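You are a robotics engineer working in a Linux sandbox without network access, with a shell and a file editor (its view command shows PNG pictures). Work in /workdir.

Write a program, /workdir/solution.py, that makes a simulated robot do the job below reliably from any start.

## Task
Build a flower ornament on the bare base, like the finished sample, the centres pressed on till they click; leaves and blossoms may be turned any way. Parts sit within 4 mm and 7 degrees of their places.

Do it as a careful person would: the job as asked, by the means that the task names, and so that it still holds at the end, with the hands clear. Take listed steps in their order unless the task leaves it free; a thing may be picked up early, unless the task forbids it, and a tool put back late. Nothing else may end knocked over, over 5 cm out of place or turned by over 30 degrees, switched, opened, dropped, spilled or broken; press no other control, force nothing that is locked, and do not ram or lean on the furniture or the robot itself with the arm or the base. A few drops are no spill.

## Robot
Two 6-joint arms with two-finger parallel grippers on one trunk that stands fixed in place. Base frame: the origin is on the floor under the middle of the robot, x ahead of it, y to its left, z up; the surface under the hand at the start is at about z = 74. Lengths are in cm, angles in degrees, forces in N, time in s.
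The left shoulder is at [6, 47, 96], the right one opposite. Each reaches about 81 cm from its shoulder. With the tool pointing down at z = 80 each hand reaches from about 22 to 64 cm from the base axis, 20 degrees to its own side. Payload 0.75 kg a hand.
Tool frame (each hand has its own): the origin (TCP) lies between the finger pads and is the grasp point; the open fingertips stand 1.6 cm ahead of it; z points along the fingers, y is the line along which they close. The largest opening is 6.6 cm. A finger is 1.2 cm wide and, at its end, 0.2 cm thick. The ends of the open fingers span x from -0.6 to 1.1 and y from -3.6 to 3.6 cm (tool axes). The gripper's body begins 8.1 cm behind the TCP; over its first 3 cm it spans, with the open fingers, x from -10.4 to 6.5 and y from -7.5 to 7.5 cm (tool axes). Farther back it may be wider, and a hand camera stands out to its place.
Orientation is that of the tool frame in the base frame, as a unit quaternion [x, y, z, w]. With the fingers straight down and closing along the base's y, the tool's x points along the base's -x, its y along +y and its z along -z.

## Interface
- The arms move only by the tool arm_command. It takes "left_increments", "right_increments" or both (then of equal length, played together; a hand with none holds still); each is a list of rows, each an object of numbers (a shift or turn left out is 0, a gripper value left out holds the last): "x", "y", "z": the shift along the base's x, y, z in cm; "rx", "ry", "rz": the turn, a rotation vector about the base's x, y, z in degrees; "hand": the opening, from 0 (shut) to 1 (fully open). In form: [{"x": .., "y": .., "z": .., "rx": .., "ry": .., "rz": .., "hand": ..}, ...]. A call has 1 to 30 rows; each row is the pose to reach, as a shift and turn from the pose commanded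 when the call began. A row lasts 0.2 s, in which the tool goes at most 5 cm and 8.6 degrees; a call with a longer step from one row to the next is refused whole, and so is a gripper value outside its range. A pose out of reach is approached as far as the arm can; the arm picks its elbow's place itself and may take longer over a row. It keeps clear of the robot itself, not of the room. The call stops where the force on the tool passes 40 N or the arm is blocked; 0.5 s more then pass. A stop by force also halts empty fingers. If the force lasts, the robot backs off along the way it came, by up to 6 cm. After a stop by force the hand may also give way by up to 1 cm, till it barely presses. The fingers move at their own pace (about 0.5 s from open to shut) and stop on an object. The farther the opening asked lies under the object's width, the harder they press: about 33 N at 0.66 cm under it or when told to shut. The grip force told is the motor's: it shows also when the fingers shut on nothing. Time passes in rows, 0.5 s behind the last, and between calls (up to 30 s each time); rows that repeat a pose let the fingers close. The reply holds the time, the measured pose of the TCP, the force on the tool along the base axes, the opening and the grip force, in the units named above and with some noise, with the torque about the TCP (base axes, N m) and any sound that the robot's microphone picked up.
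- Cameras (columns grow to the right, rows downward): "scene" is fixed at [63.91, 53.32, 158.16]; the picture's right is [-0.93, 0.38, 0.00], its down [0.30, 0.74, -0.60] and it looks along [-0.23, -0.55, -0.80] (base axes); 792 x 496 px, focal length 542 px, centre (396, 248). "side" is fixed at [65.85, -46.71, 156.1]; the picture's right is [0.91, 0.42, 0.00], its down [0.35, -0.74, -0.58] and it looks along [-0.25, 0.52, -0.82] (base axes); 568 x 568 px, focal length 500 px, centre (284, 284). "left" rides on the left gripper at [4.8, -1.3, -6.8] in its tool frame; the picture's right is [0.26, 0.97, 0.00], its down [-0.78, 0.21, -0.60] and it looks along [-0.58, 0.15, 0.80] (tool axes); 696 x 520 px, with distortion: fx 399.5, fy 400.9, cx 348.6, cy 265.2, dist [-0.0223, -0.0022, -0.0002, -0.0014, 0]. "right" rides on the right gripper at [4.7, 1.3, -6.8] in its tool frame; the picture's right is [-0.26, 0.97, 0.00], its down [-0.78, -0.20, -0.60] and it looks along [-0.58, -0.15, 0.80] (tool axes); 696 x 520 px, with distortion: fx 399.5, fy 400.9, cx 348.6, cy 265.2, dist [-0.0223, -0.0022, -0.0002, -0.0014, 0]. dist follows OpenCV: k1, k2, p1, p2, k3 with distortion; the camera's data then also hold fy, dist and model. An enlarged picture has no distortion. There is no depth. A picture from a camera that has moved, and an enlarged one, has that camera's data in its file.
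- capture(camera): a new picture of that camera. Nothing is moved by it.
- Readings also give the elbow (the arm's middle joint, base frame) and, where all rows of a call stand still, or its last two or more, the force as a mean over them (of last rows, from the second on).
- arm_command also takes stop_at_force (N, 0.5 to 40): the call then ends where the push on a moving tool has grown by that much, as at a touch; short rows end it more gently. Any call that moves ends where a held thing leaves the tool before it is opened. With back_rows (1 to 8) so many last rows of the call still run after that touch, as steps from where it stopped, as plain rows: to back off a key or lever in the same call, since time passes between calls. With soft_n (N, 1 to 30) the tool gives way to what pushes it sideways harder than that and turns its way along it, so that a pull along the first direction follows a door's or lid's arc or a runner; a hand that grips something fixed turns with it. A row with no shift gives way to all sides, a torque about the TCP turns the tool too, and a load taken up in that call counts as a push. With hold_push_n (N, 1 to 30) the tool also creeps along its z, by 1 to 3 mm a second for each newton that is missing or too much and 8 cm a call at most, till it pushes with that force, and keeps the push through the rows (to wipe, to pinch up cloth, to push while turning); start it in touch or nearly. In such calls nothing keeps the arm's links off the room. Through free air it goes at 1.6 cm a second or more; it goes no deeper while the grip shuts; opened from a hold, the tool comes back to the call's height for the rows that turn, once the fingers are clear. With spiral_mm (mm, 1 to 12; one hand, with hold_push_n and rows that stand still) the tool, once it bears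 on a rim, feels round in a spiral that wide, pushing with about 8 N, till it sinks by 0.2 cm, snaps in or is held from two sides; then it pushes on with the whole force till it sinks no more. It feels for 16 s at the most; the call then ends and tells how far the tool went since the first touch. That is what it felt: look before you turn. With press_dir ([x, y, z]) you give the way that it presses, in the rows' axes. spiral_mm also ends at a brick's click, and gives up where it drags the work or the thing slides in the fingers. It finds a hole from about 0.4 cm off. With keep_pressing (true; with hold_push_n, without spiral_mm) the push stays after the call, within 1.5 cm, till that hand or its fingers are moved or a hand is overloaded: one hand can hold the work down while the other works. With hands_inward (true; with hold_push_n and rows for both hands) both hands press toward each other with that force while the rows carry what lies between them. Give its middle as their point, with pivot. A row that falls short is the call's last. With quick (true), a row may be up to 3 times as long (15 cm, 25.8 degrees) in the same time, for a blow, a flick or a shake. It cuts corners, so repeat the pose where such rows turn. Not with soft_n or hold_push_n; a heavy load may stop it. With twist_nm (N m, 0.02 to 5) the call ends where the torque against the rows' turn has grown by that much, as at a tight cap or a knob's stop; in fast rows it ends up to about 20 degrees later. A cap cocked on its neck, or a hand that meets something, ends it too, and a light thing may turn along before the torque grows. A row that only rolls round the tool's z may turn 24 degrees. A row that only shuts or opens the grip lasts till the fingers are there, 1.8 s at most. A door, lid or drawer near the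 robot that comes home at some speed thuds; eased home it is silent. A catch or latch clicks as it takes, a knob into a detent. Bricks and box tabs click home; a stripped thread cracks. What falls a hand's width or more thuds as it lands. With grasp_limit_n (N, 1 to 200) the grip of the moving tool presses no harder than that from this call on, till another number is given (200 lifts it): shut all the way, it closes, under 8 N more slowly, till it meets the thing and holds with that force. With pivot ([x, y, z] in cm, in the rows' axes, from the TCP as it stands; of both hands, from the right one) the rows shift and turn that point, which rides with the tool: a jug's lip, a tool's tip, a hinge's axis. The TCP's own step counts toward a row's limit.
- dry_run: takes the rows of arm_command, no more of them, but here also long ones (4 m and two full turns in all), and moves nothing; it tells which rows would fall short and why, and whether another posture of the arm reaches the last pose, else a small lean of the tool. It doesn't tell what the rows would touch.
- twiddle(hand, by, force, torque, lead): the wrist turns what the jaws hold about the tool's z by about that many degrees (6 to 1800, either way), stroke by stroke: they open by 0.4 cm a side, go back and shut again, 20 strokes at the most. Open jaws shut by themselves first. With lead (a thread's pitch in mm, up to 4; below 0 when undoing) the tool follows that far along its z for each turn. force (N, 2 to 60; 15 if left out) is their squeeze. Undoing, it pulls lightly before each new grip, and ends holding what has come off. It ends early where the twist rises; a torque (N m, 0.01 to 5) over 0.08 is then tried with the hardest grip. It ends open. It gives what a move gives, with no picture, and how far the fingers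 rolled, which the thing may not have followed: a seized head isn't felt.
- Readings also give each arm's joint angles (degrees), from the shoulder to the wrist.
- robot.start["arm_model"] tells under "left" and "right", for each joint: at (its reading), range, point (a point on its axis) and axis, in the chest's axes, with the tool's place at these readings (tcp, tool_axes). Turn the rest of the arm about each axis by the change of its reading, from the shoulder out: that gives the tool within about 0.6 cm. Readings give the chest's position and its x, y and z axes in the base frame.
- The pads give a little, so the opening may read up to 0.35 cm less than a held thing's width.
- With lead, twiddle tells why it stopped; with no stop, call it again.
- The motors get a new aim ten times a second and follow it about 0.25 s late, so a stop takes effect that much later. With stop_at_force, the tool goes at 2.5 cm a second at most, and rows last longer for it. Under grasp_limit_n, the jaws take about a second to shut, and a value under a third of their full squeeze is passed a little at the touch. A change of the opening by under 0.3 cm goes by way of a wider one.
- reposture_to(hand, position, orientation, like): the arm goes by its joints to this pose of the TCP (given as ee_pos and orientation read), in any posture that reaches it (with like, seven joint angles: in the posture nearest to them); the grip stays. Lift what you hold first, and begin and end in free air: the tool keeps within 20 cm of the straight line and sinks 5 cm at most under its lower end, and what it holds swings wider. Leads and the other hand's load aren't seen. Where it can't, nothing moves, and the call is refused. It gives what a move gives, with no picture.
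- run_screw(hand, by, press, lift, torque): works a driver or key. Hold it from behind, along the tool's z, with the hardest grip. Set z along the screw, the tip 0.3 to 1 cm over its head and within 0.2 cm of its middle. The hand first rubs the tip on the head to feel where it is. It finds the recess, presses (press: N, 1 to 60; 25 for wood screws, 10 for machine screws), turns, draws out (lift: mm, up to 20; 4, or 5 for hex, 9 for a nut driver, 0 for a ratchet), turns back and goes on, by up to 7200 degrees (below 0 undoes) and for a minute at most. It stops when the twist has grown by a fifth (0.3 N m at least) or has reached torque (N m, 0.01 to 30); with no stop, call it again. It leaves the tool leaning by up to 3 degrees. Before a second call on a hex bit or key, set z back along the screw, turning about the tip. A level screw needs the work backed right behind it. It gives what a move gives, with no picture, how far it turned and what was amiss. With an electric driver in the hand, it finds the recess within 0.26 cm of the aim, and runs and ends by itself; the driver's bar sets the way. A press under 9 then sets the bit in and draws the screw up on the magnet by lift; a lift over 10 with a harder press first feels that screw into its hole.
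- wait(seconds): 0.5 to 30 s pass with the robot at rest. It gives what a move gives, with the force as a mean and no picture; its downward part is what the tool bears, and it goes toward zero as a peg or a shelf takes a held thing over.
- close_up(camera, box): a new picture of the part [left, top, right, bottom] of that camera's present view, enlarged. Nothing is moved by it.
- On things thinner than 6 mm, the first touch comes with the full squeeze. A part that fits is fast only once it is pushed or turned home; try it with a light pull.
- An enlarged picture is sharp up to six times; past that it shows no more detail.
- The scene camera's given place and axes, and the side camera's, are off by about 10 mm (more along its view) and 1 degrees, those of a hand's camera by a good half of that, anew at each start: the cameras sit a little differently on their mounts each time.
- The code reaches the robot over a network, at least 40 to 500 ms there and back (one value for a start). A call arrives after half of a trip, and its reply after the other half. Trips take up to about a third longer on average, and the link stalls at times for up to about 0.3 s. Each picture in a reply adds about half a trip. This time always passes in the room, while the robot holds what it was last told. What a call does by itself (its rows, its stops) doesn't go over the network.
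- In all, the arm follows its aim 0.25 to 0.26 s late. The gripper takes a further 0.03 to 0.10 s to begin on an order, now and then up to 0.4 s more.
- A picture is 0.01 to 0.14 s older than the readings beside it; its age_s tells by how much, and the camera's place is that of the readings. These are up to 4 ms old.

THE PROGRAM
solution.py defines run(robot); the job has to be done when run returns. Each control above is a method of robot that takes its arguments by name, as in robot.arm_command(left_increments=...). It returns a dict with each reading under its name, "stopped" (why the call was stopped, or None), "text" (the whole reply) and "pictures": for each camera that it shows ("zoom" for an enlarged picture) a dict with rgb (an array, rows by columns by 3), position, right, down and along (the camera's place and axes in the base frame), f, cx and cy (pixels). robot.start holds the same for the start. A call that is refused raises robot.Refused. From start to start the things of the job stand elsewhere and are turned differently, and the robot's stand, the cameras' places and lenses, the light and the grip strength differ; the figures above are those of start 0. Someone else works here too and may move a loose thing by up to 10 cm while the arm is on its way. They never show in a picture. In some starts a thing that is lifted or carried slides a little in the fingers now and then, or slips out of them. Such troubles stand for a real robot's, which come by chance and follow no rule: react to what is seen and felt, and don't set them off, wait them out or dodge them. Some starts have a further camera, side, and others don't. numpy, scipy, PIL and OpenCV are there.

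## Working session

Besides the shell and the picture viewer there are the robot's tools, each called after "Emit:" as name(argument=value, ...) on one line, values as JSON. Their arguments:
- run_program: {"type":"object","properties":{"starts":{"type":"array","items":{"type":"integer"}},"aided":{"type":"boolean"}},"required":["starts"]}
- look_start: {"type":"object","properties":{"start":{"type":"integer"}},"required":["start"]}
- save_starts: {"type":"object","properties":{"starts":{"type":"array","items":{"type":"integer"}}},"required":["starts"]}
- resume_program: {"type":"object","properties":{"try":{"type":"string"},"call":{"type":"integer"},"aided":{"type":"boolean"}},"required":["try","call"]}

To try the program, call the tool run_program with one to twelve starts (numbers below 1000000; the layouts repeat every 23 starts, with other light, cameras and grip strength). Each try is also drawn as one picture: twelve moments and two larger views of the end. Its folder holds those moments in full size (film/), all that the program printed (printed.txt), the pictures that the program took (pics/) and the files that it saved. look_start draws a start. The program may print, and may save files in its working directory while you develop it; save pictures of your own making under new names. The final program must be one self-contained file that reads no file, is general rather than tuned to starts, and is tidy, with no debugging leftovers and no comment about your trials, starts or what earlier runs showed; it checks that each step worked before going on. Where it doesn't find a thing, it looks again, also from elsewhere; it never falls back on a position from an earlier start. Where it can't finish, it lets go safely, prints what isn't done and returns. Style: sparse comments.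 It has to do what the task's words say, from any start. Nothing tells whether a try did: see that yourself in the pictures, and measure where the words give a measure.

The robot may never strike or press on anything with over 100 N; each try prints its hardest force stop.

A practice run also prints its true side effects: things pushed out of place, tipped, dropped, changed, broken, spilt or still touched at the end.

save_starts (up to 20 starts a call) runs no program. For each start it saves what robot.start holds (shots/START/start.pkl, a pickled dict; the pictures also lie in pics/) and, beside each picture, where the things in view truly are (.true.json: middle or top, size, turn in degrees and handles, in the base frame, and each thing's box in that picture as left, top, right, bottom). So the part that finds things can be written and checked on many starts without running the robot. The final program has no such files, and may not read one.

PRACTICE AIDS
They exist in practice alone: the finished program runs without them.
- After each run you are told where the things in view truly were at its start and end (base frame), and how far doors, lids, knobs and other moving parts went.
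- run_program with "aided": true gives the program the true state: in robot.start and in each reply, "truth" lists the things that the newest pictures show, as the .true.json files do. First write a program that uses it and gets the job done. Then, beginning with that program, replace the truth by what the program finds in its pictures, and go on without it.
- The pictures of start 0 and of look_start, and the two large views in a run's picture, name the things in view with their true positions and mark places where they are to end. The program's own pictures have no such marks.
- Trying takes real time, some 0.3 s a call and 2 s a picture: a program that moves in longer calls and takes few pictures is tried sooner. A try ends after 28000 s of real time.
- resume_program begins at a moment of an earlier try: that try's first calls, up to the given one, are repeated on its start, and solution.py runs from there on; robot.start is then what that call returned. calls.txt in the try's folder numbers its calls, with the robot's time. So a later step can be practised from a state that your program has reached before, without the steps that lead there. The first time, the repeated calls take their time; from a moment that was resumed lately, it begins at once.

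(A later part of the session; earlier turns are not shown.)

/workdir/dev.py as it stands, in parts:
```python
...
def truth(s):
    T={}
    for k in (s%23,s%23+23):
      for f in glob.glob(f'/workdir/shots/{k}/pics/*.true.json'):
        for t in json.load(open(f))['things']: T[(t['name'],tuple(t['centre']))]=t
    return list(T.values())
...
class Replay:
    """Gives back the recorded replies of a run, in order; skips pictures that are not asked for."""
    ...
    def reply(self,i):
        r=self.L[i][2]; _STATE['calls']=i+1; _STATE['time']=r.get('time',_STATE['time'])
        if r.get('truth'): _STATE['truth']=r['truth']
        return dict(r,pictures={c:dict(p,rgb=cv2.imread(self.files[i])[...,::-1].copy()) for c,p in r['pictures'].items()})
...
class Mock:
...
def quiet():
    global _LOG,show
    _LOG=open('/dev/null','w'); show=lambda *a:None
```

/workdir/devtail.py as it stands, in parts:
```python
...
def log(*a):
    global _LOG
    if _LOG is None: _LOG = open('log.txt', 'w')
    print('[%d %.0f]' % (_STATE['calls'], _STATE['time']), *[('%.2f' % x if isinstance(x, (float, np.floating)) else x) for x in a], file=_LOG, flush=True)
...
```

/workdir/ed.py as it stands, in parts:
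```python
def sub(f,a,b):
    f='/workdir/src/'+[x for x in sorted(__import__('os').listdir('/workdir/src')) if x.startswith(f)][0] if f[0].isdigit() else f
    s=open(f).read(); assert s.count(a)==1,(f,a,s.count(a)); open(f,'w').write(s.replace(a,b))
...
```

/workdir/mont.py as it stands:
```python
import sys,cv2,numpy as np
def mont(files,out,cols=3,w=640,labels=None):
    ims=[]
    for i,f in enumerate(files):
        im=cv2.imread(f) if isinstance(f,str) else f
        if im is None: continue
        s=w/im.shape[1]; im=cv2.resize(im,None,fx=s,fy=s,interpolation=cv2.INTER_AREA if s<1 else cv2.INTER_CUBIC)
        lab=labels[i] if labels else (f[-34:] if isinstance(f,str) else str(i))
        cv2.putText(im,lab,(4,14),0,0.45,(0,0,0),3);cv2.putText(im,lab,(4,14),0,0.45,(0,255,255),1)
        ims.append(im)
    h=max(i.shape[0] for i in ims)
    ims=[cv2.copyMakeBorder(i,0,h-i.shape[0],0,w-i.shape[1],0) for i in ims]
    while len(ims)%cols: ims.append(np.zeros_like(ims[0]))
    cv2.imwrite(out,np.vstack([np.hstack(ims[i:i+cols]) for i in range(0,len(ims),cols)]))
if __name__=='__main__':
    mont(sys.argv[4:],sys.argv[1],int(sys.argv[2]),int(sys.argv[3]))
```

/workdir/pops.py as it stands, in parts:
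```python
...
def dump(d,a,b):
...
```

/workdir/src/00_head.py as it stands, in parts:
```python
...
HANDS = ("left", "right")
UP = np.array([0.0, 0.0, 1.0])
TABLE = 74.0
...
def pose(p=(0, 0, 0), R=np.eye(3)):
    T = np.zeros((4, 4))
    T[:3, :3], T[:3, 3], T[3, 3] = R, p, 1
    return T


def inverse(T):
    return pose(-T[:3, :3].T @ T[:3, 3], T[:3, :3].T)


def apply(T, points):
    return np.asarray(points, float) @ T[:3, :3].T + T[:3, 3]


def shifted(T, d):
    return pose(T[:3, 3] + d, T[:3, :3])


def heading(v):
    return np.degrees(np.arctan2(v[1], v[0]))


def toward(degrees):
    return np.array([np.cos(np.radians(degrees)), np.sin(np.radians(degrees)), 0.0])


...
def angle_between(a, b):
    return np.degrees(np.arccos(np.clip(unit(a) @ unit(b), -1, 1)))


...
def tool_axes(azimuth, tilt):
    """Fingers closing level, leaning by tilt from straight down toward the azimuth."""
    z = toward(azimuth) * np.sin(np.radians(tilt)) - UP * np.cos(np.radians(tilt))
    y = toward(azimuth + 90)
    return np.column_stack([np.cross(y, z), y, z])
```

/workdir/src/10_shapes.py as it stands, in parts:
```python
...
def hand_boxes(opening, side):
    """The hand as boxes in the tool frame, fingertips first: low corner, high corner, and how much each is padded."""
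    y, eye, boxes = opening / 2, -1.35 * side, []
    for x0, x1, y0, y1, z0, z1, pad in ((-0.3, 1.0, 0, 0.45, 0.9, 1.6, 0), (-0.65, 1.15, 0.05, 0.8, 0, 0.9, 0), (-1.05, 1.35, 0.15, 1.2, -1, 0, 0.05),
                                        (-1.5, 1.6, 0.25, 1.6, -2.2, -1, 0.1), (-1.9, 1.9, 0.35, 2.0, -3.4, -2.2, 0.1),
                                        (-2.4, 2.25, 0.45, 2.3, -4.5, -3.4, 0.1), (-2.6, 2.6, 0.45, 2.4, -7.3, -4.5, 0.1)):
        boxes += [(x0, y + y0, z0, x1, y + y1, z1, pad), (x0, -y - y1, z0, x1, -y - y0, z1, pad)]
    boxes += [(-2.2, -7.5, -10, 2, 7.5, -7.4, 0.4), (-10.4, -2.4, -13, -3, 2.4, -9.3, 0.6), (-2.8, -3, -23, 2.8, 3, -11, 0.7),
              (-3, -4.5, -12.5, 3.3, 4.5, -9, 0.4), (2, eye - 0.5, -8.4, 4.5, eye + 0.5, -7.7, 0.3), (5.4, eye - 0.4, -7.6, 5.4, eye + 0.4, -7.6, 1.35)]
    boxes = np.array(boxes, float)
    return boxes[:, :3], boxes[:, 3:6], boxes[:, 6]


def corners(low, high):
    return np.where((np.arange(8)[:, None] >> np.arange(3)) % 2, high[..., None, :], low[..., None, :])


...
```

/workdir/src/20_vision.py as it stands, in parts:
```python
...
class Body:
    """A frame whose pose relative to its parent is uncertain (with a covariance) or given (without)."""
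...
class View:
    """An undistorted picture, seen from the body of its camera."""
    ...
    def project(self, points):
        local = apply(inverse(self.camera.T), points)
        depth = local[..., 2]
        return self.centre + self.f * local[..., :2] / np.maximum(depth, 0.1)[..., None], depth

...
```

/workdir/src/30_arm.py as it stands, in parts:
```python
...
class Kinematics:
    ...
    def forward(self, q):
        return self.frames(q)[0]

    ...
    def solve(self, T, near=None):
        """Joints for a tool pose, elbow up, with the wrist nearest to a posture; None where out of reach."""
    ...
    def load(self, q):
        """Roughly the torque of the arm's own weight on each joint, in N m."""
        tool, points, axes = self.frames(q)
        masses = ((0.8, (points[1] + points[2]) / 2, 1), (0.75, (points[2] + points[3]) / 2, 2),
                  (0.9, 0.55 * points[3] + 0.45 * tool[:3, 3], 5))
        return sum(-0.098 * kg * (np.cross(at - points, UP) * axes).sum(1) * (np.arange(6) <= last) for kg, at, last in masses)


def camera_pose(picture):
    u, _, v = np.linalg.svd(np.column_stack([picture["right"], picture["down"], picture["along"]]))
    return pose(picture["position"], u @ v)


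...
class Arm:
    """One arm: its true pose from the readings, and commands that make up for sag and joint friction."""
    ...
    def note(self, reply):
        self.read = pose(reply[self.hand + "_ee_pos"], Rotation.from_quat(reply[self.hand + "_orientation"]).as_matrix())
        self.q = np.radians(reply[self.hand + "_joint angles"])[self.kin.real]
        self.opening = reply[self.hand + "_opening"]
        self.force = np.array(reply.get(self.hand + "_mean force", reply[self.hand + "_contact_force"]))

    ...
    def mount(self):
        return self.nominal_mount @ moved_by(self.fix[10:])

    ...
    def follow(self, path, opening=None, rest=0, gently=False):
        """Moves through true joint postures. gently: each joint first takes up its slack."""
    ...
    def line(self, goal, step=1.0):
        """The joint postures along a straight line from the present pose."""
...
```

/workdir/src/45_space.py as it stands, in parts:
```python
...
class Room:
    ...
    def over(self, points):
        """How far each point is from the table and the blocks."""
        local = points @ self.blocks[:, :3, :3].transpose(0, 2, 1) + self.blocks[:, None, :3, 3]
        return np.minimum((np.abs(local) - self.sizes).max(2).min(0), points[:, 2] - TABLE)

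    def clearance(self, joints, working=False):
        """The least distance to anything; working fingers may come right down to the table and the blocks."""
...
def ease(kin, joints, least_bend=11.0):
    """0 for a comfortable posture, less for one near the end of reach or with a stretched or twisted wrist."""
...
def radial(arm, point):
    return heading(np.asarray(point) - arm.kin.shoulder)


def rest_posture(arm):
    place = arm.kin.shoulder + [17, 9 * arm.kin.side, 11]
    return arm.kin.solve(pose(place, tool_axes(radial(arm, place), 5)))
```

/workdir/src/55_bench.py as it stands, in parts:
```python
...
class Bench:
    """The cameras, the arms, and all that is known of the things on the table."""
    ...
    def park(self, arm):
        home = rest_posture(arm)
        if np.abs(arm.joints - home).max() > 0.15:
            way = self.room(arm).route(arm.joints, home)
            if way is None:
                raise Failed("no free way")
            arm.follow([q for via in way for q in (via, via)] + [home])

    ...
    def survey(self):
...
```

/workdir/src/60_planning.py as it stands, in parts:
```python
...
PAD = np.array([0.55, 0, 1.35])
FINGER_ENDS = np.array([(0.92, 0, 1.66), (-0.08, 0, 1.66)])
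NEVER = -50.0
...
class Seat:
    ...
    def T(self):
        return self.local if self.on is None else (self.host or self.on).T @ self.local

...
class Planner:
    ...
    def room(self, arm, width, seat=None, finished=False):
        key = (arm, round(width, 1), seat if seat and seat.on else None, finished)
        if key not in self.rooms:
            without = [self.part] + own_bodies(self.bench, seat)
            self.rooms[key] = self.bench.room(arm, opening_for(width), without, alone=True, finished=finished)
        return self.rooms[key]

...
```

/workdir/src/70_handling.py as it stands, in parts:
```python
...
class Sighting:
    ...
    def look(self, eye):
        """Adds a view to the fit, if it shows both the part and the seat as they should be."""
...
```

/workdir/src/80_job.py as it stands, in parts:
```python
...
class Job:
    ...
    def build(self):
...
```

View /workdir/v/a.jpg

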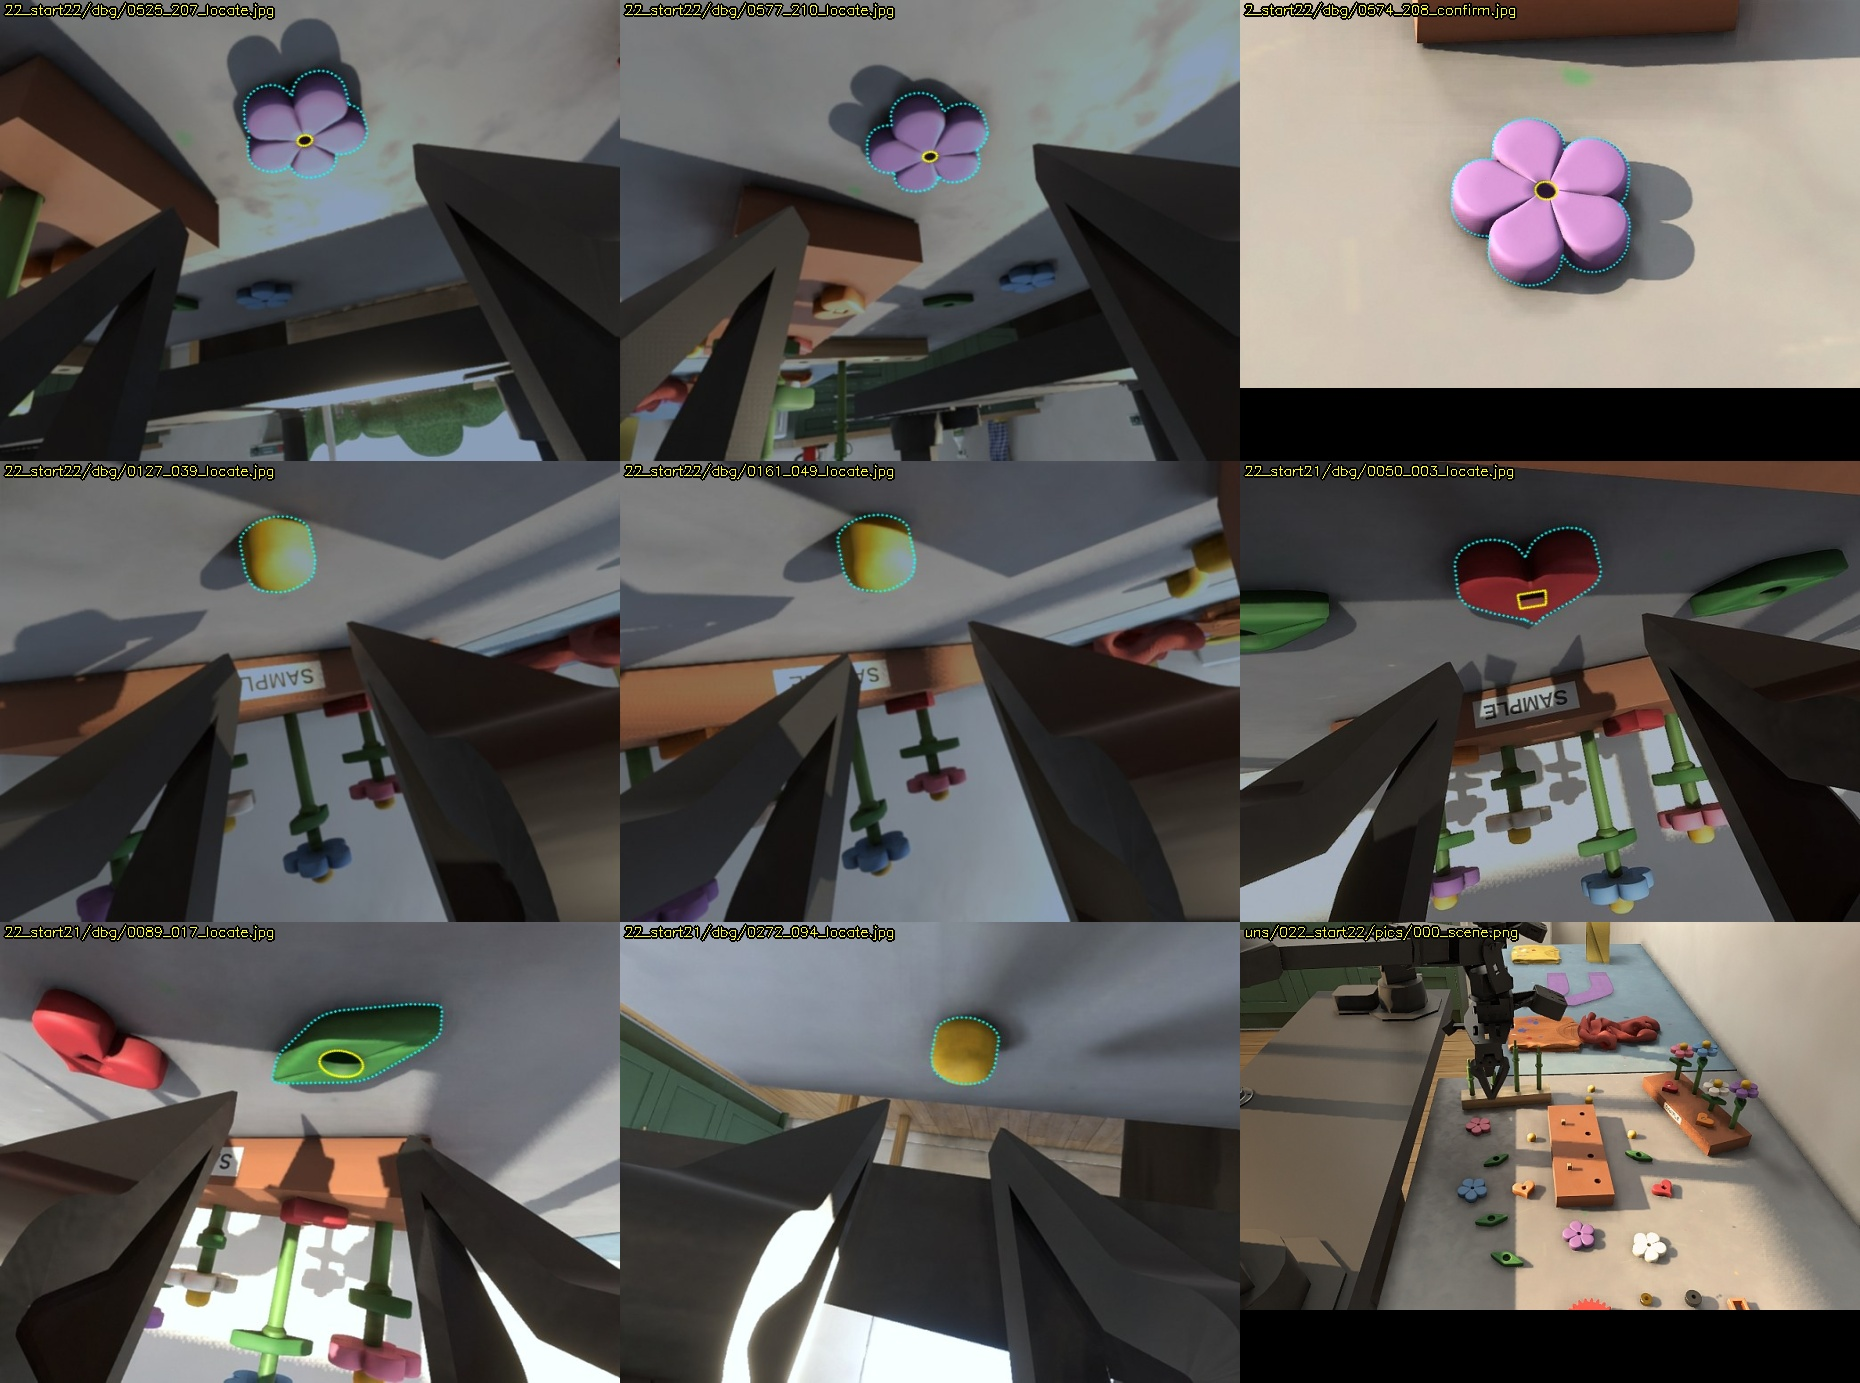

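```bash
cd /workdir && grep fix runs/022_start22/log.txt runs/022_start21/log.txt; grep -E "\] part " runs/022_start22/log.txt | cut -c1-100; python3 - <<'E'
from dev import *
import re
def arms(d):
    R=Replay('runs/'+d); A={}
    fx=[l for l in open('runs/'+d+'/log.txt') if '] fix' in l]
    for h,l in zip(HANDS,fx):
        v=np.array([float(x) for x in re.findall(r'-?\d+\.\d*',l.split('fix')[1])])
        a=Arm(R,h); a.fix=np.r_[np.radians(v[:10]),v[10:13],np.radians(v[13:])]; A[h]=a
    return R,A
for d,h,idx in (('022_start22','right',(128,129,130,131,132,162,163,164,165)),('022_start21','right',(51,52,53)),('022_start21','left',(273,274)),('022_start20','left',(142,144,145))):
    R,A=arms(d); a=A[h]; print(d)
    for i in idx:
        r=R.L[i-1][2]; a.note(r); T=a.T
        F=np.array(r[h+'_contact_force']); M=np.array(r[h+'_torque'])*100
        print(i,'T',T[:3,3],'tilt',angle_between(T[:3,2],-UP).round(1),'head',heading(T[:3,2]).round(0),'tip',apply(T,FINGER_ENDS)[:,2],'pad',apply(T,PAD),'cam',apply(T,[5.4,-1.35*a.kin.side,-7.6]),'F',F,'M',M, 'r',(np.cross(F,M)/(F@F))@T[:3,:3])
print([t for t in truth(22) if 'base' in t['name']])
E
```

```text
runs/022_start22/log.txt:[26 34] fix [ 0.31 -0.    0.37 -1.62 -1.57  1.06 -0.    0.01 -0.08  0.03] [ 0.38 -0.34 -0.86] [ 0.07  0.52 -0.17]
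runs/022_start22/log.txt:[43 68] fix [ 0.89  0.57 -0.76 -1.33 -1.26 -3.97 -0.01  0.01  0.42  0.23] [ 0.44 -0.31  0.27] [-0.3  -0.04  0.64]
runs/022_start21/log.txt:[25 38] fix [ 0.62  0.22  0.08 -4.64  0.1  -3.25  0.02 -0.    0.2   0.12] [-0.23 -0.43 -0.54] [ 0.45 -0.21 -0.53]
runs/022_start21/log.txt:[42 77] fix [-0.2   0.48 -0.14  0.69  0.56  1.37 -0.01 -0.03 -0.08  0.04] [ 0.15 -0.19 -0.78] [-0.39 -0.25  0.22]
[55 73] part the 9.6 cm stem [33.97 10.32] -0.00 0.95
[55 73] part the 13.6 cm stem [44.85 11.52] 0.00 0.90
[55 73] part the 15.6 cm stem [39.49 11.01] -0.00 0.87
[55 73] part the 11.6 cm stem [28.6   9.71] 0.00 0.84
[55 73] part the blue blossom [ 31.1  -19.28] -21.14 0.94
[55 73] part the green leaf [ 37.95 -34.91] -21.70 0.80
[55 73] part the green leaf [ 35.03 -26.67] 9.94 0.90
[55 73] part the green leaf [ 35.25 -11.14] 29.68 1.00
[55 73] part the yellow centre [56.97  9.16] -0.00 0.97
[55 73] part the yellow centre [64.83 -4.25] -0.00 0.75
[55 73] part the pink blossom [30.81  0.21] -27.99 0.95
[55 73] part the green leaf [ 64.81 -11.08] -27.11 0.92
[55 73] part the yellow centre [58.1  14.35] -0.00 0.83
[55 73] part the yellow centre [42.38 -4.3 ] 0.00 0.70
[55 73] part the orange heart [ 40.81 -19.79] 14.47 0.71
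[55 73] part the white blossom [ 61.62 -33.8 ] -17.67 0.96
[55 73] part the red heart [ 67.72 -21.07] 27.88 0.82
[55 73] part the purple blossom [ 50.19 -30.98] 29.24 0.92
022_start22
128 T [64.33 -4.71 77.65] tilt 48.2 head 48.0 tip [75.86 76.6 ] pad [64.75 -4.23 76.34] cam [ 59.12 -12.49  78.68] F [-0.6 -1.   1.3] M [0. 9. 1.] r [ 3.1   3.21 -0.78]
129 T [64.43 -4.57 76.59] tilt 48.5 head 48.0 tip [74.8  75.55] pad [64.87 -4.09 75.28] cam [ 59.22 -12.35  77.59] F [-5.1 -3.7  3.9] M [-15.  22.   6.] r [3.41 1.12 0.75]
130 T [64.42 -4.58 76.59] tilt 48.4 head 48.0 tip [74.8  75.54] pad [64.85 -4.1  75.28] cam [ 59.2  -12.36  77.59] F [4.8 3.2 6.3] M [-47.  50.  -1.] r [-0.09  0.56 -7.95]
131 T [64.41 -4.57 76.59] tilt 48.5 head 48.0 tip [74.8  75.55] pad [64.84 -4.08 75.29] cam [ 59.2  -12.35  77.58] F [5.  3.5 7.9] M [-62.  70.  -9.] r [ 0.54  1.38 -9.19]
132 T [64.4  -4.57 76.59] tilt 48.4 head 48.0 tip [74.8  75.54] pad [64.83 -4.09 75.28] cam [ 59.21 -12.37  77.59] F [1.6 3.8 6.9] M [-43.  46.  -2.] r [ 1.73  0.7  -7.48]
162 T [64.25 -4.98 76.83] tilt 53.3 head 60.0 tip [75.1  75.91] pad [64.63 -4.34 75.59] cam [ 60.77 -13.74  77.05] F [-3.6 -2.2  4.6] M [-30.  30.   7.] r [ 6.24  2.   -0.93]
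163 T [64.25 -5.25 76.82] tilt 52.9 head 59.0 tip [75.09 75.88] pad [64.64 -4.62 75.57] cam [ 60.71 -13.98  77.13] F [7.1 4.9 3. ] M [-45.  36.  10.] r [-3.04 -0.73 -5.42]
164 T [64.3  -5.32 76.85] tilt 53.3 head 59.0 tip [75.12 75.92] pad [64.68 -4.67 75.6 ] cam [ 60.7  -14.02  77.06] F [ 3.6  1.7 11. ] M [-83.  71.  18.] r [ 3.01  1.07 -8.9 ]
165 T [64.   -4.98 76.95] tilt 53.3 head 60.0 tip [75.22 76.03] pad [64.38 -4.32 75.71] cam [ 60.53 -13.73  77.15] F [ 1.4  1.9 11.3] M [-40.  36.   8.] r [ 1.91  0.82 -4.16]
022_start21
51 T [61.63 -2.5  76.33] tilt 40.0 head 26.0 tip [74.47 75.11] pad [62.03 -2.31 74.94] cam [54.1  -7.65 78.68] F [-5.3 -4.4  0.8] M [-3. -2.  3.] r [ 0.11  0.36 -0.02]
52 T [61.66 -2.64 76.28] tilt 39.8 head 25.0 tip [74.42 75.06] pad [62.06 -2.45 74.89] cam [54.09 -7.73 78.66] F [ 2.5  2.1 -1.3] M [ 5. -5.  4.] r [ 1.53 -1.27  1.15]
53 T [61.42 -2.79 75.84] tilt 39.4 head 25.0 tip [73.98 74.61] pad [61.82 -2.61 74.45] cam [53.87 -7.86 78.28] F [ 4.1  4.5 -2.3] M [-5.  1. -4.] r [-0.36  0.75 -0.52]
022_start21
273 T [24.09 19.63 76.38] tilt 42.0 head 157.0 tip [74.53 75.2 ] pad [23.63 19.82 75.01] cam [31.94 14.84 78.41] F [-2.8  1.3  0.8] M [5. 2. 3.] r [ 0.6  -1.21  1.06]
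274 T [24.16 19.54 76.42] tilt 41.7 head 157.0 tip [74.57 75.23] pad [23.71 19.73 75.04] cam [32.   14.75 78.5 ] F [-1.1  1.1  1.1] M [2. 2. 2.] r [ 0.45 -1.12  1.22]
022_start20
142 T [61.44 17.18 80.14] tilt 11.7 head -27.0 tip [78.33 78.53] pad [61.2  17.28 78.7 ] cam [55.85 21.34 86.48] F [-6.9  4.  15.6] M [ 0. 90. -7.] r [ 4.49 -2.1   1.15]
144 T [61.85 17.01 80.18] tilt 12.8 head -25.0 tip [78.36 78.58] pad [61.63 17.11 78.74] cam [56.16 21.22 86.41] F [-6.2  4.8 31. ] M [  8. 198.  -9.] r [ 5.67 -2.45 -0.02]
145 T [61.83 16.97 80.14] tilt 12.7 head -26.0 tip [78.31 78.53] pad [61.62 17.07 78.7 ] cam [56.16 21.19 86.36] F [-7.5  6.  37.6] M [  9. 242. -21.] r [ 5.72 -2.52 -0.01]
[{'name': 'bare clay base', 'centre': [51.3, -10.5, 76.2], 'size': [28.0, 10.6, 4.4], 'yaw': -90.0, 'tilt': 0, 'foot_top_z': [74.0, 78.3], 'box': [-15, 88, 278, 266]}]
```

```bash
cd /workdir && cat t3.py t13.py; python3 - <<'E'
from dev import *
R=Mock(0)
for h in HANDS:
    a=Arm(R,h); print(h,a.kin.side,a.nominal_mount[:3,3],a.kin.upper,a.kin.fore,a.kin.hand,np.degrees(a.kin.kink),np.degrees(a.kin.limits).tolist())
k=a.kin
for tilt in (0,10,20,30,35,40,45,50,55,60):
    row=[]
    for h,lim in ((0.3,69.7),(0.6,69.7),(1.0,69.7),(0.3,70.7),(0.3,68.7)):
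        best=None
        for r in np.arange(55,85,0.1):
            Rm=tool_axes(40,tilt); p=k.shoulder*[1,1,0]+r*toward(40)-Rm@PAD; p[2]=TABLE+h-(FINGER_ENDS@Rm[2]).min()
            q=k.solve(pose(p,Rm))
            if q is not None and np.degrees(q[1])<lim: best=(r,np.degrees(q[2]-k.kink),np.degrees(q[4]))
        row.append(np.round(best,1))
    print(tilt,*row)
far=[]
for s in range(23):
    for t in truth(s):
        d=min(np.hypot(t['centre'][0]-6,t['centre'][1]-y) for y in (47,-47))
        if d>68.5 and 'base' not in t['name'] and 'sample' not in t['name']: far.append((round(d,1),s,t['name'],t['centre'][:2]))
for f in sorted(far): print(f)
E
```

```text
from dev import *
import time,os
def fake(s):
    b=Bench(Mock(s)); b.set_base(tbase(s)); n={'shortest':9.6,'short':11.6,'tall':13.6,'tallest':15.6}
    for a in b.arms:
        q=rest_posture(a); a.q=q; a.read=a.kin.forward(q)
    for t in truth(s):
        w=t['name'].split(); T=pose(t['centre'][:2]+[74],yawed(t['yaw']))
        if 'stem' in w: b.parts.append(Part('stem','green',n[w[0]],shifted(T,FOOT*UP)))
        for k in ('blossom','leaf','heart','centre'):
            if k in w and t['centre'][2]<76: b.parts.append(Part(k,{'leaf':'green','centre':'yellow'}.get(k,w[0]),None,T))
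    b.place_rack([p for p in b.parts if p.length])
    p=b.lenses['scene']; v=View(p,Body(camera_pose(p)),b.gain['scene'])
    G=[max((G,G@pose(R=yawed(180))),key=lambda G:bloom(v,G)) for G in slab_guesses(v)]; G=[g for g in G if g[0,3]>62 and abs(g[1,3])<30]
    if G: b.sample=ornament(G[0])
    d='runs/013_start%d/survey.pkl'%s
    if os.path.exists(d):
        for k,c,l,T,sc in pickle.load(open(d,'rb'))['parts']:
            if k=='centre' and sc>0.55 and T[1,3]>-15 and not b.rivals((k,c,None),T[:3,3]): b.parts.append(Part(k,c,None,T))
    return b
from t3 import *
import dev
dev.quiet()
class FakeJob(Job):
    def move(self,part,way):
        pl=Planner(self.bench,part,way.to); ins,w=pl.grasp(way.hold,way.tilt); yaw=placement(pl.room(way.arm,w,way.to),ins,way.to)[1]
        self.out.append('%s%s%d@%d:%.1f%s'%(part.kind[0],way.arm.hand[0].upper(),way.tilt,way.hold[0],way.merit,'' if way.to in self.seats else '>'))
        part.parent=way.to.host; part.local=way.to.local@pose(R=yawed(yaw)); part.handy=True
        if way.to in self.seats: part.seat,way.to.part=way.to,part
    def candidates(self,seat):
        P=[p for p in self.bench.parts if seat.takes(p)]
        if not P:
            p=Part(seat.kind,seat.colour,seat.length,seat.local); p.parent=seat.host; p.seat=seat; seat.part=p; self.bench.parts.append(p)
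        return P
if __name__=='__main__':
  for s in map(int,sys.argv[1:]):
    b=fake(s); t=time.time(); j=FakeJob(b); j.troubles=(); j.out=[]; j.build()
    print(s,'%.0fs'%(time.time()-t),' '.join(o for o in j.out if '>' in o or float(o.split(':')[1].rstrip('>'))<-2.5),'LEFT',[(str(p),p.T[:2,3].round().tolist()) for p in b.parts if p.seat is None and any(x.part is None and x.takes(p) and (x.after is None or x.after.part) for x in j.seats)],flush=True)
left -1.0 [ 4.78 -1.25 -6.76] 30.587595524983655 30.007848973226988 19.965835820220494 11.217106638922413 [[-175.0, 175.0], [-104.0, 70.0], [2.0, 178.0], [-175.0, 175.0], [-105.00000000000001, 126.0], [-175.0, 175.0]]
right 1.0 [ 4.64  1.34 -6.73] 30.59043968301208 29.99714819778707 19.97456883139158 11.229156632363098 [[-175.0, 175.0], [-104.0, 70.0], [2.0, 178.0], [-175.0, 175.0], [-105.00000000000001, 126.0], [-175.0, 175.0]]
0 [59.2 19.1 80.3] [59.3 17.9 81.2] [59.3 17.9 81.6] [59.4 16.6 81.5] [59.  21.2 79.2]
10 [62.9 19.2 70.1] [62.9 19.2 70.4] [63.  18.  71.3] [63.1 16.8 71.3] [62.7 21.4 69. ]
20 [66.4 20.4 58.7] [66.4 20.4 59. ] [66.5 19.4 59.9] [66.5 19.3 59.3] [66.2 22.4 57.7]
30 [69.4 24.  45.5] [69.5 23.2 46.2] [69.6 22.3 47. ] [69.6 22.1 46.4] [69.2 25.7 44.6]
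35 [70.8 25.3 38.9] [70.9 24.5 39.6] [71.  23.8 40.3] [71.  23.5 39.8] [70.5 27.7 37.6]
40 [71.9 28.  31.4] [72.  27.4 32. ] [72.2 26.  33.2] [72.2 25.5 32.7] [71.7 29.5 30.7]
45 [72.9 30.2 24.1] [73.  29.7 24.7] [73.2 28.5 25.7] [73.2 28.  25.3] [72.6 32.3 23. ]
50 [73.7 32.6 16.5] [73.8 32.2 17.1] [74.  31.1 18. ] [74.  30.5 17.6] [73.3 35.2 15.2]
55 [74.2 35.6  8.5] [74.3 35.3  9. ] [74.5 34.4  9.9] [74.5 33.7  9.5] [73.8 38.   7.2]
60 [74.4 39.   0.1] [74.6 38.2  0.9] [74.8 37.5  1.7] [74.8 36.7  1.3] [74.  41.2 -1.1]
(np.float64(68.9), 16, 'clay leaf pair', [62.3, 7.3])
(np.float64(69.0), 10, 'clay leaf pair', [61.3, 5.7])
(np.float64(69.0), 21, 'clay leaf pair', [65.0, -11.2])
(np.float64(69.1), 16, 'purple clay blossom', [68.0, -16.6])
(np.float64(69.2), 1, 'clay leaf pair', [64.3, 9.7])
(np.float64(69.5), 21, 'clay leaf pair', [63.4, 7.9])
(np.float64(70.0), 5, 'clay leaf pair', [65.9, 10.8])
(np.float64(70.1), 11, 'purple clay blossom', [73.1, -26.6])
(np.float64(70.2), 7, 'clay leaf pair', [63.0, -6.0])
(np.float64(71.0), 5, 'orange heart bead', [63.6, -5.5])
(np.float64(71.6), 11, 'clay leaf pair', [68.7, 12.5])
(np.float64(71.8), 4, 'white clay blossom', [65.8, -7.2])
(np.float64(72.0), 22, 'flower centre', [64.3, -4.7])
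(np.float64(72.1), 20, 'clay leaf pair', [66.5, -7.7])
(np.float64(72.5), 21, 'red heart bead', [63.1, -2.3])
```

```bash
cd /workdir && cat build.py ed.py && python3 - <<'E'
from ed import *
sub('10','y, eye, boxes = opening / 2, -1.35 * side, []','y, eye, boxes = opening / 2, 1.35 * side, []')
E
cat > x7.py <<'E'
def _run(robot):
    b = Bench(robot)
    for arm in b.arms: b.park(arm)
    for arm in b.arms:
        other = b.other(arm)
        for k, (az, tilt) in enumerate(((0, 0), (60, 10), (-40, 30))):
            T = pose([36, -4 * arm.kin.side, 99], tool_axes(az * arm.kin.side + 45 * arm.kin.side * (k != 1), tilt))
            arm.follow([arm.kin.solve(T)], rest=2)
            pts = apply(arm.T, corners(np.array([-11, -8, -16.]), np.array([8, 8, 2.])))
            for name in b.fixed:
                v = b.look(name, pts)
                pickle.dump((v.picture, arm.T, arm.kin.side, arm.opening), open('hand_%s_%d_%s.pkl' % (arm.hand, k, name), 'wb'))
            mouth = apply(arm.T, [4, 0, -8])
            azimuth = radial(other, mouth)
            for rise in (14, 26):
                place = mouth + 30 * (np.sin(np.radians(rise)) * UP - np.cos(np.radians(rise)) * toward(azimuth))
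                R = tool_axes(azimuth, 66 - rise)
                q = other.kin.solve(pose(place - R @ other.mount[:3, 3], R))
                if ease(other.kin, q, 0) > NEVER:
                    other.follow([q], rest=2)
                    v = b.look(other)
                    pickle.dump((v.picture, arm.T, arm.kin.side, arm.opening), open('hand_%s_%d_other.pkl' % (arm.hand, k), 'wb'))
                    break
            other.follow([rest_posture(other)])
        arm.follow([rest_posture(arm)])
E
python3 build.py x7.py
```

```text
import glob,sys,re
src=''.join(open(f).read() for f in sorted(glob.glob('/workdir/src/*.py')))
if len(sys.argv)>1 and sys.argv[1]=='final':
    src=''.join(l for l in src.splitlines(True) if not l.rstrip().endswith('#D'))
else:
    for f in sys.argv[1:]: src+=open(f).read()
    src+=open('/workdir/devtail.py').read()
compile(src,'solution.py','exec')
open('/workdir/solution.py','w').write(src); print(len(src.splitlines()),'lines')
def sub(f,a,b):
    f='/workdir/src/'+[x for x in sorted(__import__('os').listdir('/workdir/src')) if x.startswith(f)][0] if f[0].isdigit() else f
    s=open(f).read(); assert s.count(a)==1,(f,a,s.count(a)); open(f,'w').write(s.replace(a,b))
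def between(f,a,b,new):
    f='/workdir/src/'+[x for x in sorted(__import__('os').listdir('/workdir/src')) if x.startswith(f)][0]
    s=open(f).read(); i=s.index(a); j=s.index(b,i) if b else len(s); open(f,'w').write(s[:i]+new+s[j:])
2463 lines
```

Emit:
run_program(starts=[20], aided=true)

```text
start 20: the program ran to its end; ended at 1254 s after 659 calls; force stops 0; side effects: none; picture: runs/023_start20/film.png
truly, at the start (base frame, cm): bare clay base middle [50.2, 0.7, 76.2], turned -87.0 degrees; short stem middle [37.3, 23.0, 80.7], turned -104.0 degrees; clay leaf pair middle [39.7, -7.6, 74.5], turned -114.0 degrees; pink clay blossom middle [31.1, 11.0, 74.5], turned -91.0 degrees; tallest stem middle [47.8, 20.5, 82.7], turned -104.0 degrees; clay leaf pair middle [37.5, 29.2, 74.5], turned -16.0 degrees; blue clay blossom middle [34.0, 1.1, 74.5], turned -58.0 degrees; shortest stem middle [42.6, 21.7, 79.7], turned -104.0 degrees; clay leaf pair middle [61.3, 18.2, 74.5], turned -25.0 degrees; white clay blossom middle [57.5, -21.2, 74.5], turned 12.0 degrees; tall stem middle [53.1, 19.2, 81.7], turned -104.0 degrees; clay leaf pair middle [66.5, -7.7, 74.5], turned 106.0 degrees; purple clay blossom middle [36.9, -16.0, 74.5], turned -101.0 degrees; red heart bead middle [47.4, -28.4, 74.6], turned -80.0 degrees; orange heart bead middle [25.6, -13.3, 74.6], turned -71.0 degrees; flower centre middle [26.5, 27.7, 74.7], turned -90.0 degrees
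truly, at the end (base frame, cm): bare clay base middle [50.2, 0.7, 76.2], turned -87.0 degrees; short stem middle [52.0, 11.3, 80.8], turned -21.0 degrees; clay leaf pair middle [52.0, 11.4, 82.2], turned -65.0 degrees; pink clay blossom middle [52.0, 11.5, 85.2], turned 106.0 degrees; tallest stem middle [52.7, 4.3, 82.8], turned 121.0 degrees; clay leaf pair middle [53.3, -9.7, 84.2], turned 12.0 degrees; blue clay blossom middle [52.9, 4.2, 89.2], turned -7.0 degrees; shortest stem middle [52.6, -2.7, 79.8], turned -174.0 degrees; clay leaf pair middle [52.7, 4.3, 86.2], turned 139.0 degrees; white clay blossom middle [52.8, -2.7, 83.2], turned 7.0 degrees; tall stem middle [53.3, -9.6, 81.8], turned -81.0 degrees; clay leaf pair middle [52.6, -2.8, 80.2], turned 45.0 degrees; purple clay blossom middle [53.4, -9.7, 87.2], turned -24.0 degrees; red heart bead middle [47.5, 7.6, 77.8], turned -88.0 degrees; orange heart bead middle [48.0, -6.4, 77.8], turned -86.0 degrees; flower centre middle [52.7, 4.3, 90.5], turned 37.0 degrees
Trying again: the green leaf lies otherwise than planned.
Trying again: the green leaf did not come to rest between the fingers.
Trying again: the green leaf lies otherwise than planned.
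Trying again: no free way.
Trying again: no free way.
Trying again: no free way.
Trying again: no free way.
Trying again: no free way.
Trying again: no free way.
Trying again: no free way.
Trying again: no free way.
Trying again: no free way.
Trying again: no free way.
Trying again: no free way.
Trying again: no free way.
Trying again: no free way.
Trying again: no free way.
Trying again: no free way.
Trying again: no free way.
Trying again: no free way.
Trying again: the left arm was stopped: stopped in row 8 (left hand): the held thing left the tool; the commanded pose is now the measured one.
Trying again: the green leaf is not where it was taken to be.
Not done: the centre on the 13.6 cm stem.
```

```bash
cd /workdir && sed -i 's/^def _run/def run/' x7.py && python3 build.py x7.py; grep -E "MOVE|FAILED|NO WAY|  !|check base|cpu|askew|  push" runs/023_start20/log.txt | sed 's/np.float64//g' | cut -c1-150 | head -70
```

```text
2463 lines
[45 75] MOVE the red heart [ 47.9  -28.39  74.  ] -1.17 right (138, (-0.39), -0.0) 37 to the red heart
[68 131] MOVE the orange heart [ 25.91 -13.36  74.  ] -2.28 right (-152, (0.39), -0.8) 26 to the orange heart
[92 167] MOVE the green leaf [66.6  -7.27 74.  ] -6.06 right (110, 0.0, -2.2) 48 to [ 28. -19.  74.]
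[94 180] FAILED the green leaf lies otherwise than planned
[94 180] MOVE the green leaf [66.35 -7.34 73.99] -4.78 right (125, 0.0, -2.2) 48 to [ 28. -19.  74.]
[103 204]   askew 1.49
[105 206] FAILED the green leaf did not come to rest between the fingers
[105 206] MOVE the green leaf [66.41 -7.34 73.97] -5.49 right (125, 0.0, -2.2) 48 to [ 28. -19.  74.]
[107 215] FAILED the green leaf lies otherwise than planned
[107 215] MOVE the green leaf [67.25 -6.25 73.96] -4.50 right (166, 0.0, -0.15) 52 to [ 25. -12.  74.]
[125 257] MOVE the green leaf [61.19 18.39 74.  ] -4.01 left (27, 0.0, -0.7) 10 to [39.  8. 74.]
[135 289] FAILED no free way
[136 290] FAILED no free way
[137 293] FAILED no free way
[138 296] FAILED no free way
[139 298] FAILED no free way
[140 301] FAILED no free way
[141 304] FAILED no free way
[142 307] FAILED no free way
[143 309] FAILED no free way
[144 312] FAILED no free way
[145 314] FAILED no free way
[146 317] FAILED no free way
[147 319] FAILED no free way
[148 322] FAILED no free way
[149 324] FAILED no free way
[150 327] FAILED no free way
[151 330] FAILED no free way
[161 349] check base [((-0.024071888069670422), array([-0.,  0.,  0.,  0.,  0., -0.])), ((0.16002631093098785), array([ 0., -0.,  0.,  0.,  0.,  0.]))
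[162 349] MOVE the 15.6 cm stem [47.74 20.77 74.86] -0.07 left (72, 0.0, 0.0) 38 to the 15.6 cm stem
[192 404] MOVE the green leaf [38.81  7.83 74.01] -0.26 left (0, 0.0, 0.0) 26 to the leaf on the 15.6 cm stem
[226 459] MOVE the blue blossom [34.19  1.53 74.02] -0.23 left (216, 0.57, 0.0) 32 to the blossom on the 15.6 cm stem
[233 476]   ! left stopped in row 8 (left hand): the held thing left the tool; the commanded pose is now the measured one stopped in row 8 (left hand)
[233 476] FAILED the left arm was stopped: stopped in row 8 (left hand): the held thing left the tool; the commanded pose is now the measured one
[236 481] MOVE the blue blossom [33.53  0.92 74.04] -0.15 left (252, -0.57, 0.0) 26 to the blossom on the 15.6 cm stem
[261 518] MOVE the yellow centre [26.29 27.84 74.  ] -0.11 left (192, 0.0, 0.0) 32 to the centre on the 15.6 cm stem
[279 557]   ! left None heard: snap 1.77
[285 563] MOVE the 9.6 cm stem [42.5  21.95 74.84] -1.04 left (72, 0.0, 0.0) 63 to the 9.6 cm stem
[339 653] MOVE the green leaf [ 24.94 -11.76  74.  ] -0.11 right (180, 0.0, 0.0) 32 to the leaf on the 9.6 cm stem
[369 721] MOVE the white blossom [ 57.78 -21.02  73.99] -0.22 right (36, -0.57, 0.0) 32 to the blossom on the 9.6 cm stem
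[402 769] MOVE the yellow centre [40.83  0.94 73.99] -0.15 right (72, 0.0, 0.0) 32 to the centre on the 9.6 cm stem
[427 820]   ! right None heard: snap 1.79
[434 827] MOVE the 11.6 cm stem [37.25 23.09 74.82] -0.08 left (204, 0.0, 0.0) 27 to the 11.6 cm stem
[463 878] MOVE the green leaf [39.87 -7.56 74.01] -0.88 left (194, 0.0, -0.15) 26 to the leaf on the 11.6 cm stem
[466 888] FAILED the green leaf is not where it was taken to be
[468 893] MOVE the green leaf [31.12 -3.3  74.02] -0.05 left (180, 0.0, 0.0) 19 to the leaf on the 11.6 cm stem
[495 943] MOVE the pink blossom [31.19 11.25 73.98] -0.01 left (108, -0.57, 0.0) 26 to the blossom on the 11.6 cm stem
[524 996] MOVE the yellow centre [47.34 28.87 73.99] -0.01 left (192, 0.0, 0.0) 26 to the centre on the 11.6 cm stem
[546 1036]   ! left None heard: snap 1.74
[551 1040] MOVE the 13.6 cm stem [52.94 19.59 74.86] -1.11 left (324, 0.0, 0.0) 63 to the 13.6 cm stem
[587 1107] MOVE the green leaf [37.37 29.34 74.03] -3.18 left (270, 0.0, -1.5) 19 to [37.  0. 74.]
[603 1159] MOVE the green leaf [37.03 -0.24 74.  ] -0.01 right (0, 0.0, 0.0) 26 to the leaf on the 13.6 cm stem
[632 1207] MOVE the purple blossom [ 37.14 -15.83  74.01] -0.01 right (324, -0.57, 0.0) 26 to the blossom on the 13.6 cm stem
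[658 1246] NO WAY the centre on the 13.6 cm stem [array([63.16,  2.79, 73.99])]
[658 1246] NO WAY the centre on the 13.6 cm stem [array([63.16,  2.79, 73.99])]
[659 1254] cpu 300.14
```

Emit:
run_program(starts=[20], aided=true)

```text
start 20: the program ran to its end; ended at 60 s after 40 calls; force stops 0; side effects: none; picture: runs/024_start20/film.png
truly, at the start (base frame, cm): bare clay base middle [50.2, 0.7, 76.2], turned -87.0 degrees; short stem middle [37.3, 23.0, 80.7], turned -104.0 degrees; clay leaf pair middle [39.7, -7.6, 74.5], turned -114.0 degrees; pink clay blossom middle [31.1, 11.0, 74.5], turned -91.0 degrees; tallest stem middle [47.8, 20.5, 82.7], turned -104.0 degrees; clay leaf pair middle [37.5, 29.2, 74.5], turned -16.0 degrees; blue clay blossom middle [34.0, 1.1, 74.5], turned -58.0 degrees; shortest stem middle [42.6, 21.7, 79.7], turned -104.0 degrees; clay leaf pair middle [61.3, 18.2, 74.5], turned -25.0 degrees; white clay blossom middle [57.5, -21.2, 74.5], turned 12.0 degrees; tall stem middle [53.1, 19.2, 81.7], turned -104.0 degrees; clay leaf pair middle [66.5, -7.7, 74.5], turned 106.0 degrees; purple clay blossom middle [36.9, -16.0, 74.5], turned -101.0 degrees; red heart bead middle [47.4, -28.4, 74.6], turned -80.0 degrees; orange heart bead middle [25.6, -13.3, 74.6], turned -71.0 degrees; flower centre middle [26.5, 27.7, 74.7], turned -90.0 degrees
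truly, at the end (base frame, cm): bare clay base middle [50.2, 0.7, 76.2], turned -87.0 degrees; short stem middle [37.3, 23.0, 80.7], turned -104.0 degrees; clay leaf pair middle [39.7, -7.6, 74.5], turned -114.0 degrees; pink clay blossom middle [31.1, 11.0, 74.5], turned -91.0 degrees; tallest stem middle [47.8, 20.5, 82.7], turned -104.0 degrees; clay leaf pair middle [37.5, 29.2, 74.5], turned -16.0 degrees; blue clay blossom middle [34.0, 1.1, 74.5], turned -58.0 degrees; shortest stem middle [42.6, 21.7, 79.7], turned -104.0 degrees; clay leaf pair middle [61.3, 18.2, 74.5], turned -25.0 degrees; white clay blossom middle [57.5, -21.2, 74.5], turned 12.0 degrees; tall stem middle [53.1, 19.2, 81.7], turned -104.0 degrees; clay leaf pair middle [66.5, -7.7, 74.5], turned 106.0 degrees; purple clay blossom middle [36.9, -16.0, 74.5], turned -101.0 degrees; red heart bead middle [47.4, -28.4, 74.6], turned -80.0 degrees; orange heart bead middle [25.6, -13.3, 74.6], turned -71.0 degrees; flower centre middle [26.5, 27.7, 74.7], turned -90.0 degrees
```

```bash
cd /workdir && python3 build.py; cat > t16.py <<'E'
from dev import *
out=[]
for f in sorted(glob.glob('runs/024_start20/hand_left*.pkl')):
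    p,T,side,op=pickle.load(open(f,'rb'))
    v=View(p,Body(camera_pose(p)),np.ones(3)); im=(np.clip((p['rgb']/255.)**0.55,0,1)*255).astype(np.uint8)[...,::-1].copy()
    lo,hi,pad=hand_boxes(op,side)
    for k in (14,17,18,19):
        C=corners(lo[k]-pad[k],hi[k]+pad[k]); uv=v.project(apply(T,C))[0]
        for i in range(8):
            for b in (1,2,4):
                if not i&b: cv2.line(im,tuple(uv[i].astype(int).tolist()),tuple(uv[i|b].astype(int).tolist()),(0,255,255) if k==19 else (255,255,0),1,cv2.LINE_AA)
    for q in ([4.78,-1.25,-6.76],[0.42,3.3,1.66],[0.42,-3.3,1.66]):
        u=v.project(apply(T,q))[0]; cv2.circle(im,tuple(u.astype(int).tolist()),3,(0,0,255),-1)
    n='v/'+os.path.basename(f)[:-4]+'.jpg'; cv2.imwrite(n,im); out.append(n)
mont('v/a.jpg',3,640,out) if 0 else os.system('python3 mont.py v/a.jpg 3 640 '+' '.join(out))
E
python3 t16.py
```

```text
2438 lines
```

View /workdir/v/a.jpg

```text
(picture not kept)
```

```bash
cd /workdir && cat >> dev.py <<'E'
class Stop(BaseException): pass
def upto(d,n):
    """Replays a run of the same code up to a call; gives the bench and the job."""
    R=Replay('runs/'+d); reply=R.reply
    def limited(i):
        if i>=n: raise Stop
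        return reply(i)
    R.reply=limited
    global _LOG,show
    keep=_LOG,show; quiet()
    b=Bench(R); j=None
    try: b.survey(); j=Job(b); j.build()
    except Stop: pass
    _LOG,show=keep
    return b,j
def why(room,q,working=False):
    tool=room.arm.kin.forward(q); local=apply(inverse(tool),room.balls[:,:3]); out=np.maximum(np.abs(local-room.middle)-room.half,0)
    g=np.sqrt((out*out).sum(2))-room.balls[:,3]-room.pad[:,None]; i,k=np.unravel_index(np.argmin(g),g.shape)
    fl=room.over(apply(tool,room.corners)).reshape(-1,8).min(1)-room.pad
    return 'clear %.2f box %d gap %.2f ball %s floor box %d %.2f'%(room.clearance(q,working),i,g.min(),room.balls[k].round(1),8+np.argmin(fl[8:]),fl[8:].min())
E
cat > t17.py <<'E'
from dev import *
import dev
b,j=upto('023_start20',135)
a=b.arms[0]; room=b.room(a); print(a.T[:3,3],a.held, why(room,a.joints))
for d in ([0,0,1],[0,0,2],[0,0,4],[0,0,8],[0,0,13],[1,0,1],[-1,0,1],[0,1,1],[0,-1,1]):
    q=a.kin.solve(shifted(a.T,d),a.joints); print(d,None if q is None else (ease(a.kin,q,0),why(room,q)))
b.robot=None
for x in b.arms: x.robot=None
pickle.dump((b,j.seats),open('s023_135.pkl','wb'))
E
time python3 t17.py
```

```text
Trying again: the green leaf lies otherwise than planned.
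Trying again: the green leaf did not come to rest between the fingers.
Trying again: the green leaf lies otherwise than planned.
Trying again: no free way.
[61.21 18.54 77.71] the green leaf clear 0.83 box 19 gap 0.83 ball [52.9 19.6 83.4  0.9] floor box 8 2.48
[0, 0, 1] (np.float64(-1.5828178054422117), 'clear 1.05 box 19 gap 1.05 ball [52.9 19.6 84.8  0.6] floor box 8 3.47')
[0, 0, 2] (np.float64(-1.6380511463595713), 'clear 1.05 box 19 gap 1.05 ball [52.9 19.6 85.8  0.6] floor box 9 4.42')
[0, 0, 4] (np.float64(-1.8191660188511722), 'clear 1.04 box 19 gap 1.04 ball [52.9 19.6 87.9  0.6] floor box 9 6.42')
[0, 0, 8] (-99.0, 'clear 3.37 box 19 gap 3.37 ball [52.9 19.6 87.9  0.6] floor box 9 10.42')
[0, 0, 13] None
[1, 0, 1] (-99.0, 'clear 1.72 box 19 gap 1.72 ball [52.9 19.6 84.8  0.6] floor box 8 3.48')
[-1, 0, 1] (np.float64(-0.8539048994477383), 'clear 0.61 box 19 gap 0.61 ball [52.9 19.6 84.8  0.6] floor box 9 3.42')
[0, 1, 1] (np.float64(-1.1316116696311904), 'clear 0.33 box 19 gap 0.33 ball [52.9 19.6 84.8  0.6] floor box 9 3.44')
[0, -1, 1] (np.float64(-2.260342742392668), 'clear 1.89 box 19 gap 1.89 ball [52.9 19.6 84.8  0.6] floor box 8 3.47')
real	1m41.072s
user	1m29.454s
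sys	0m4.673s
```

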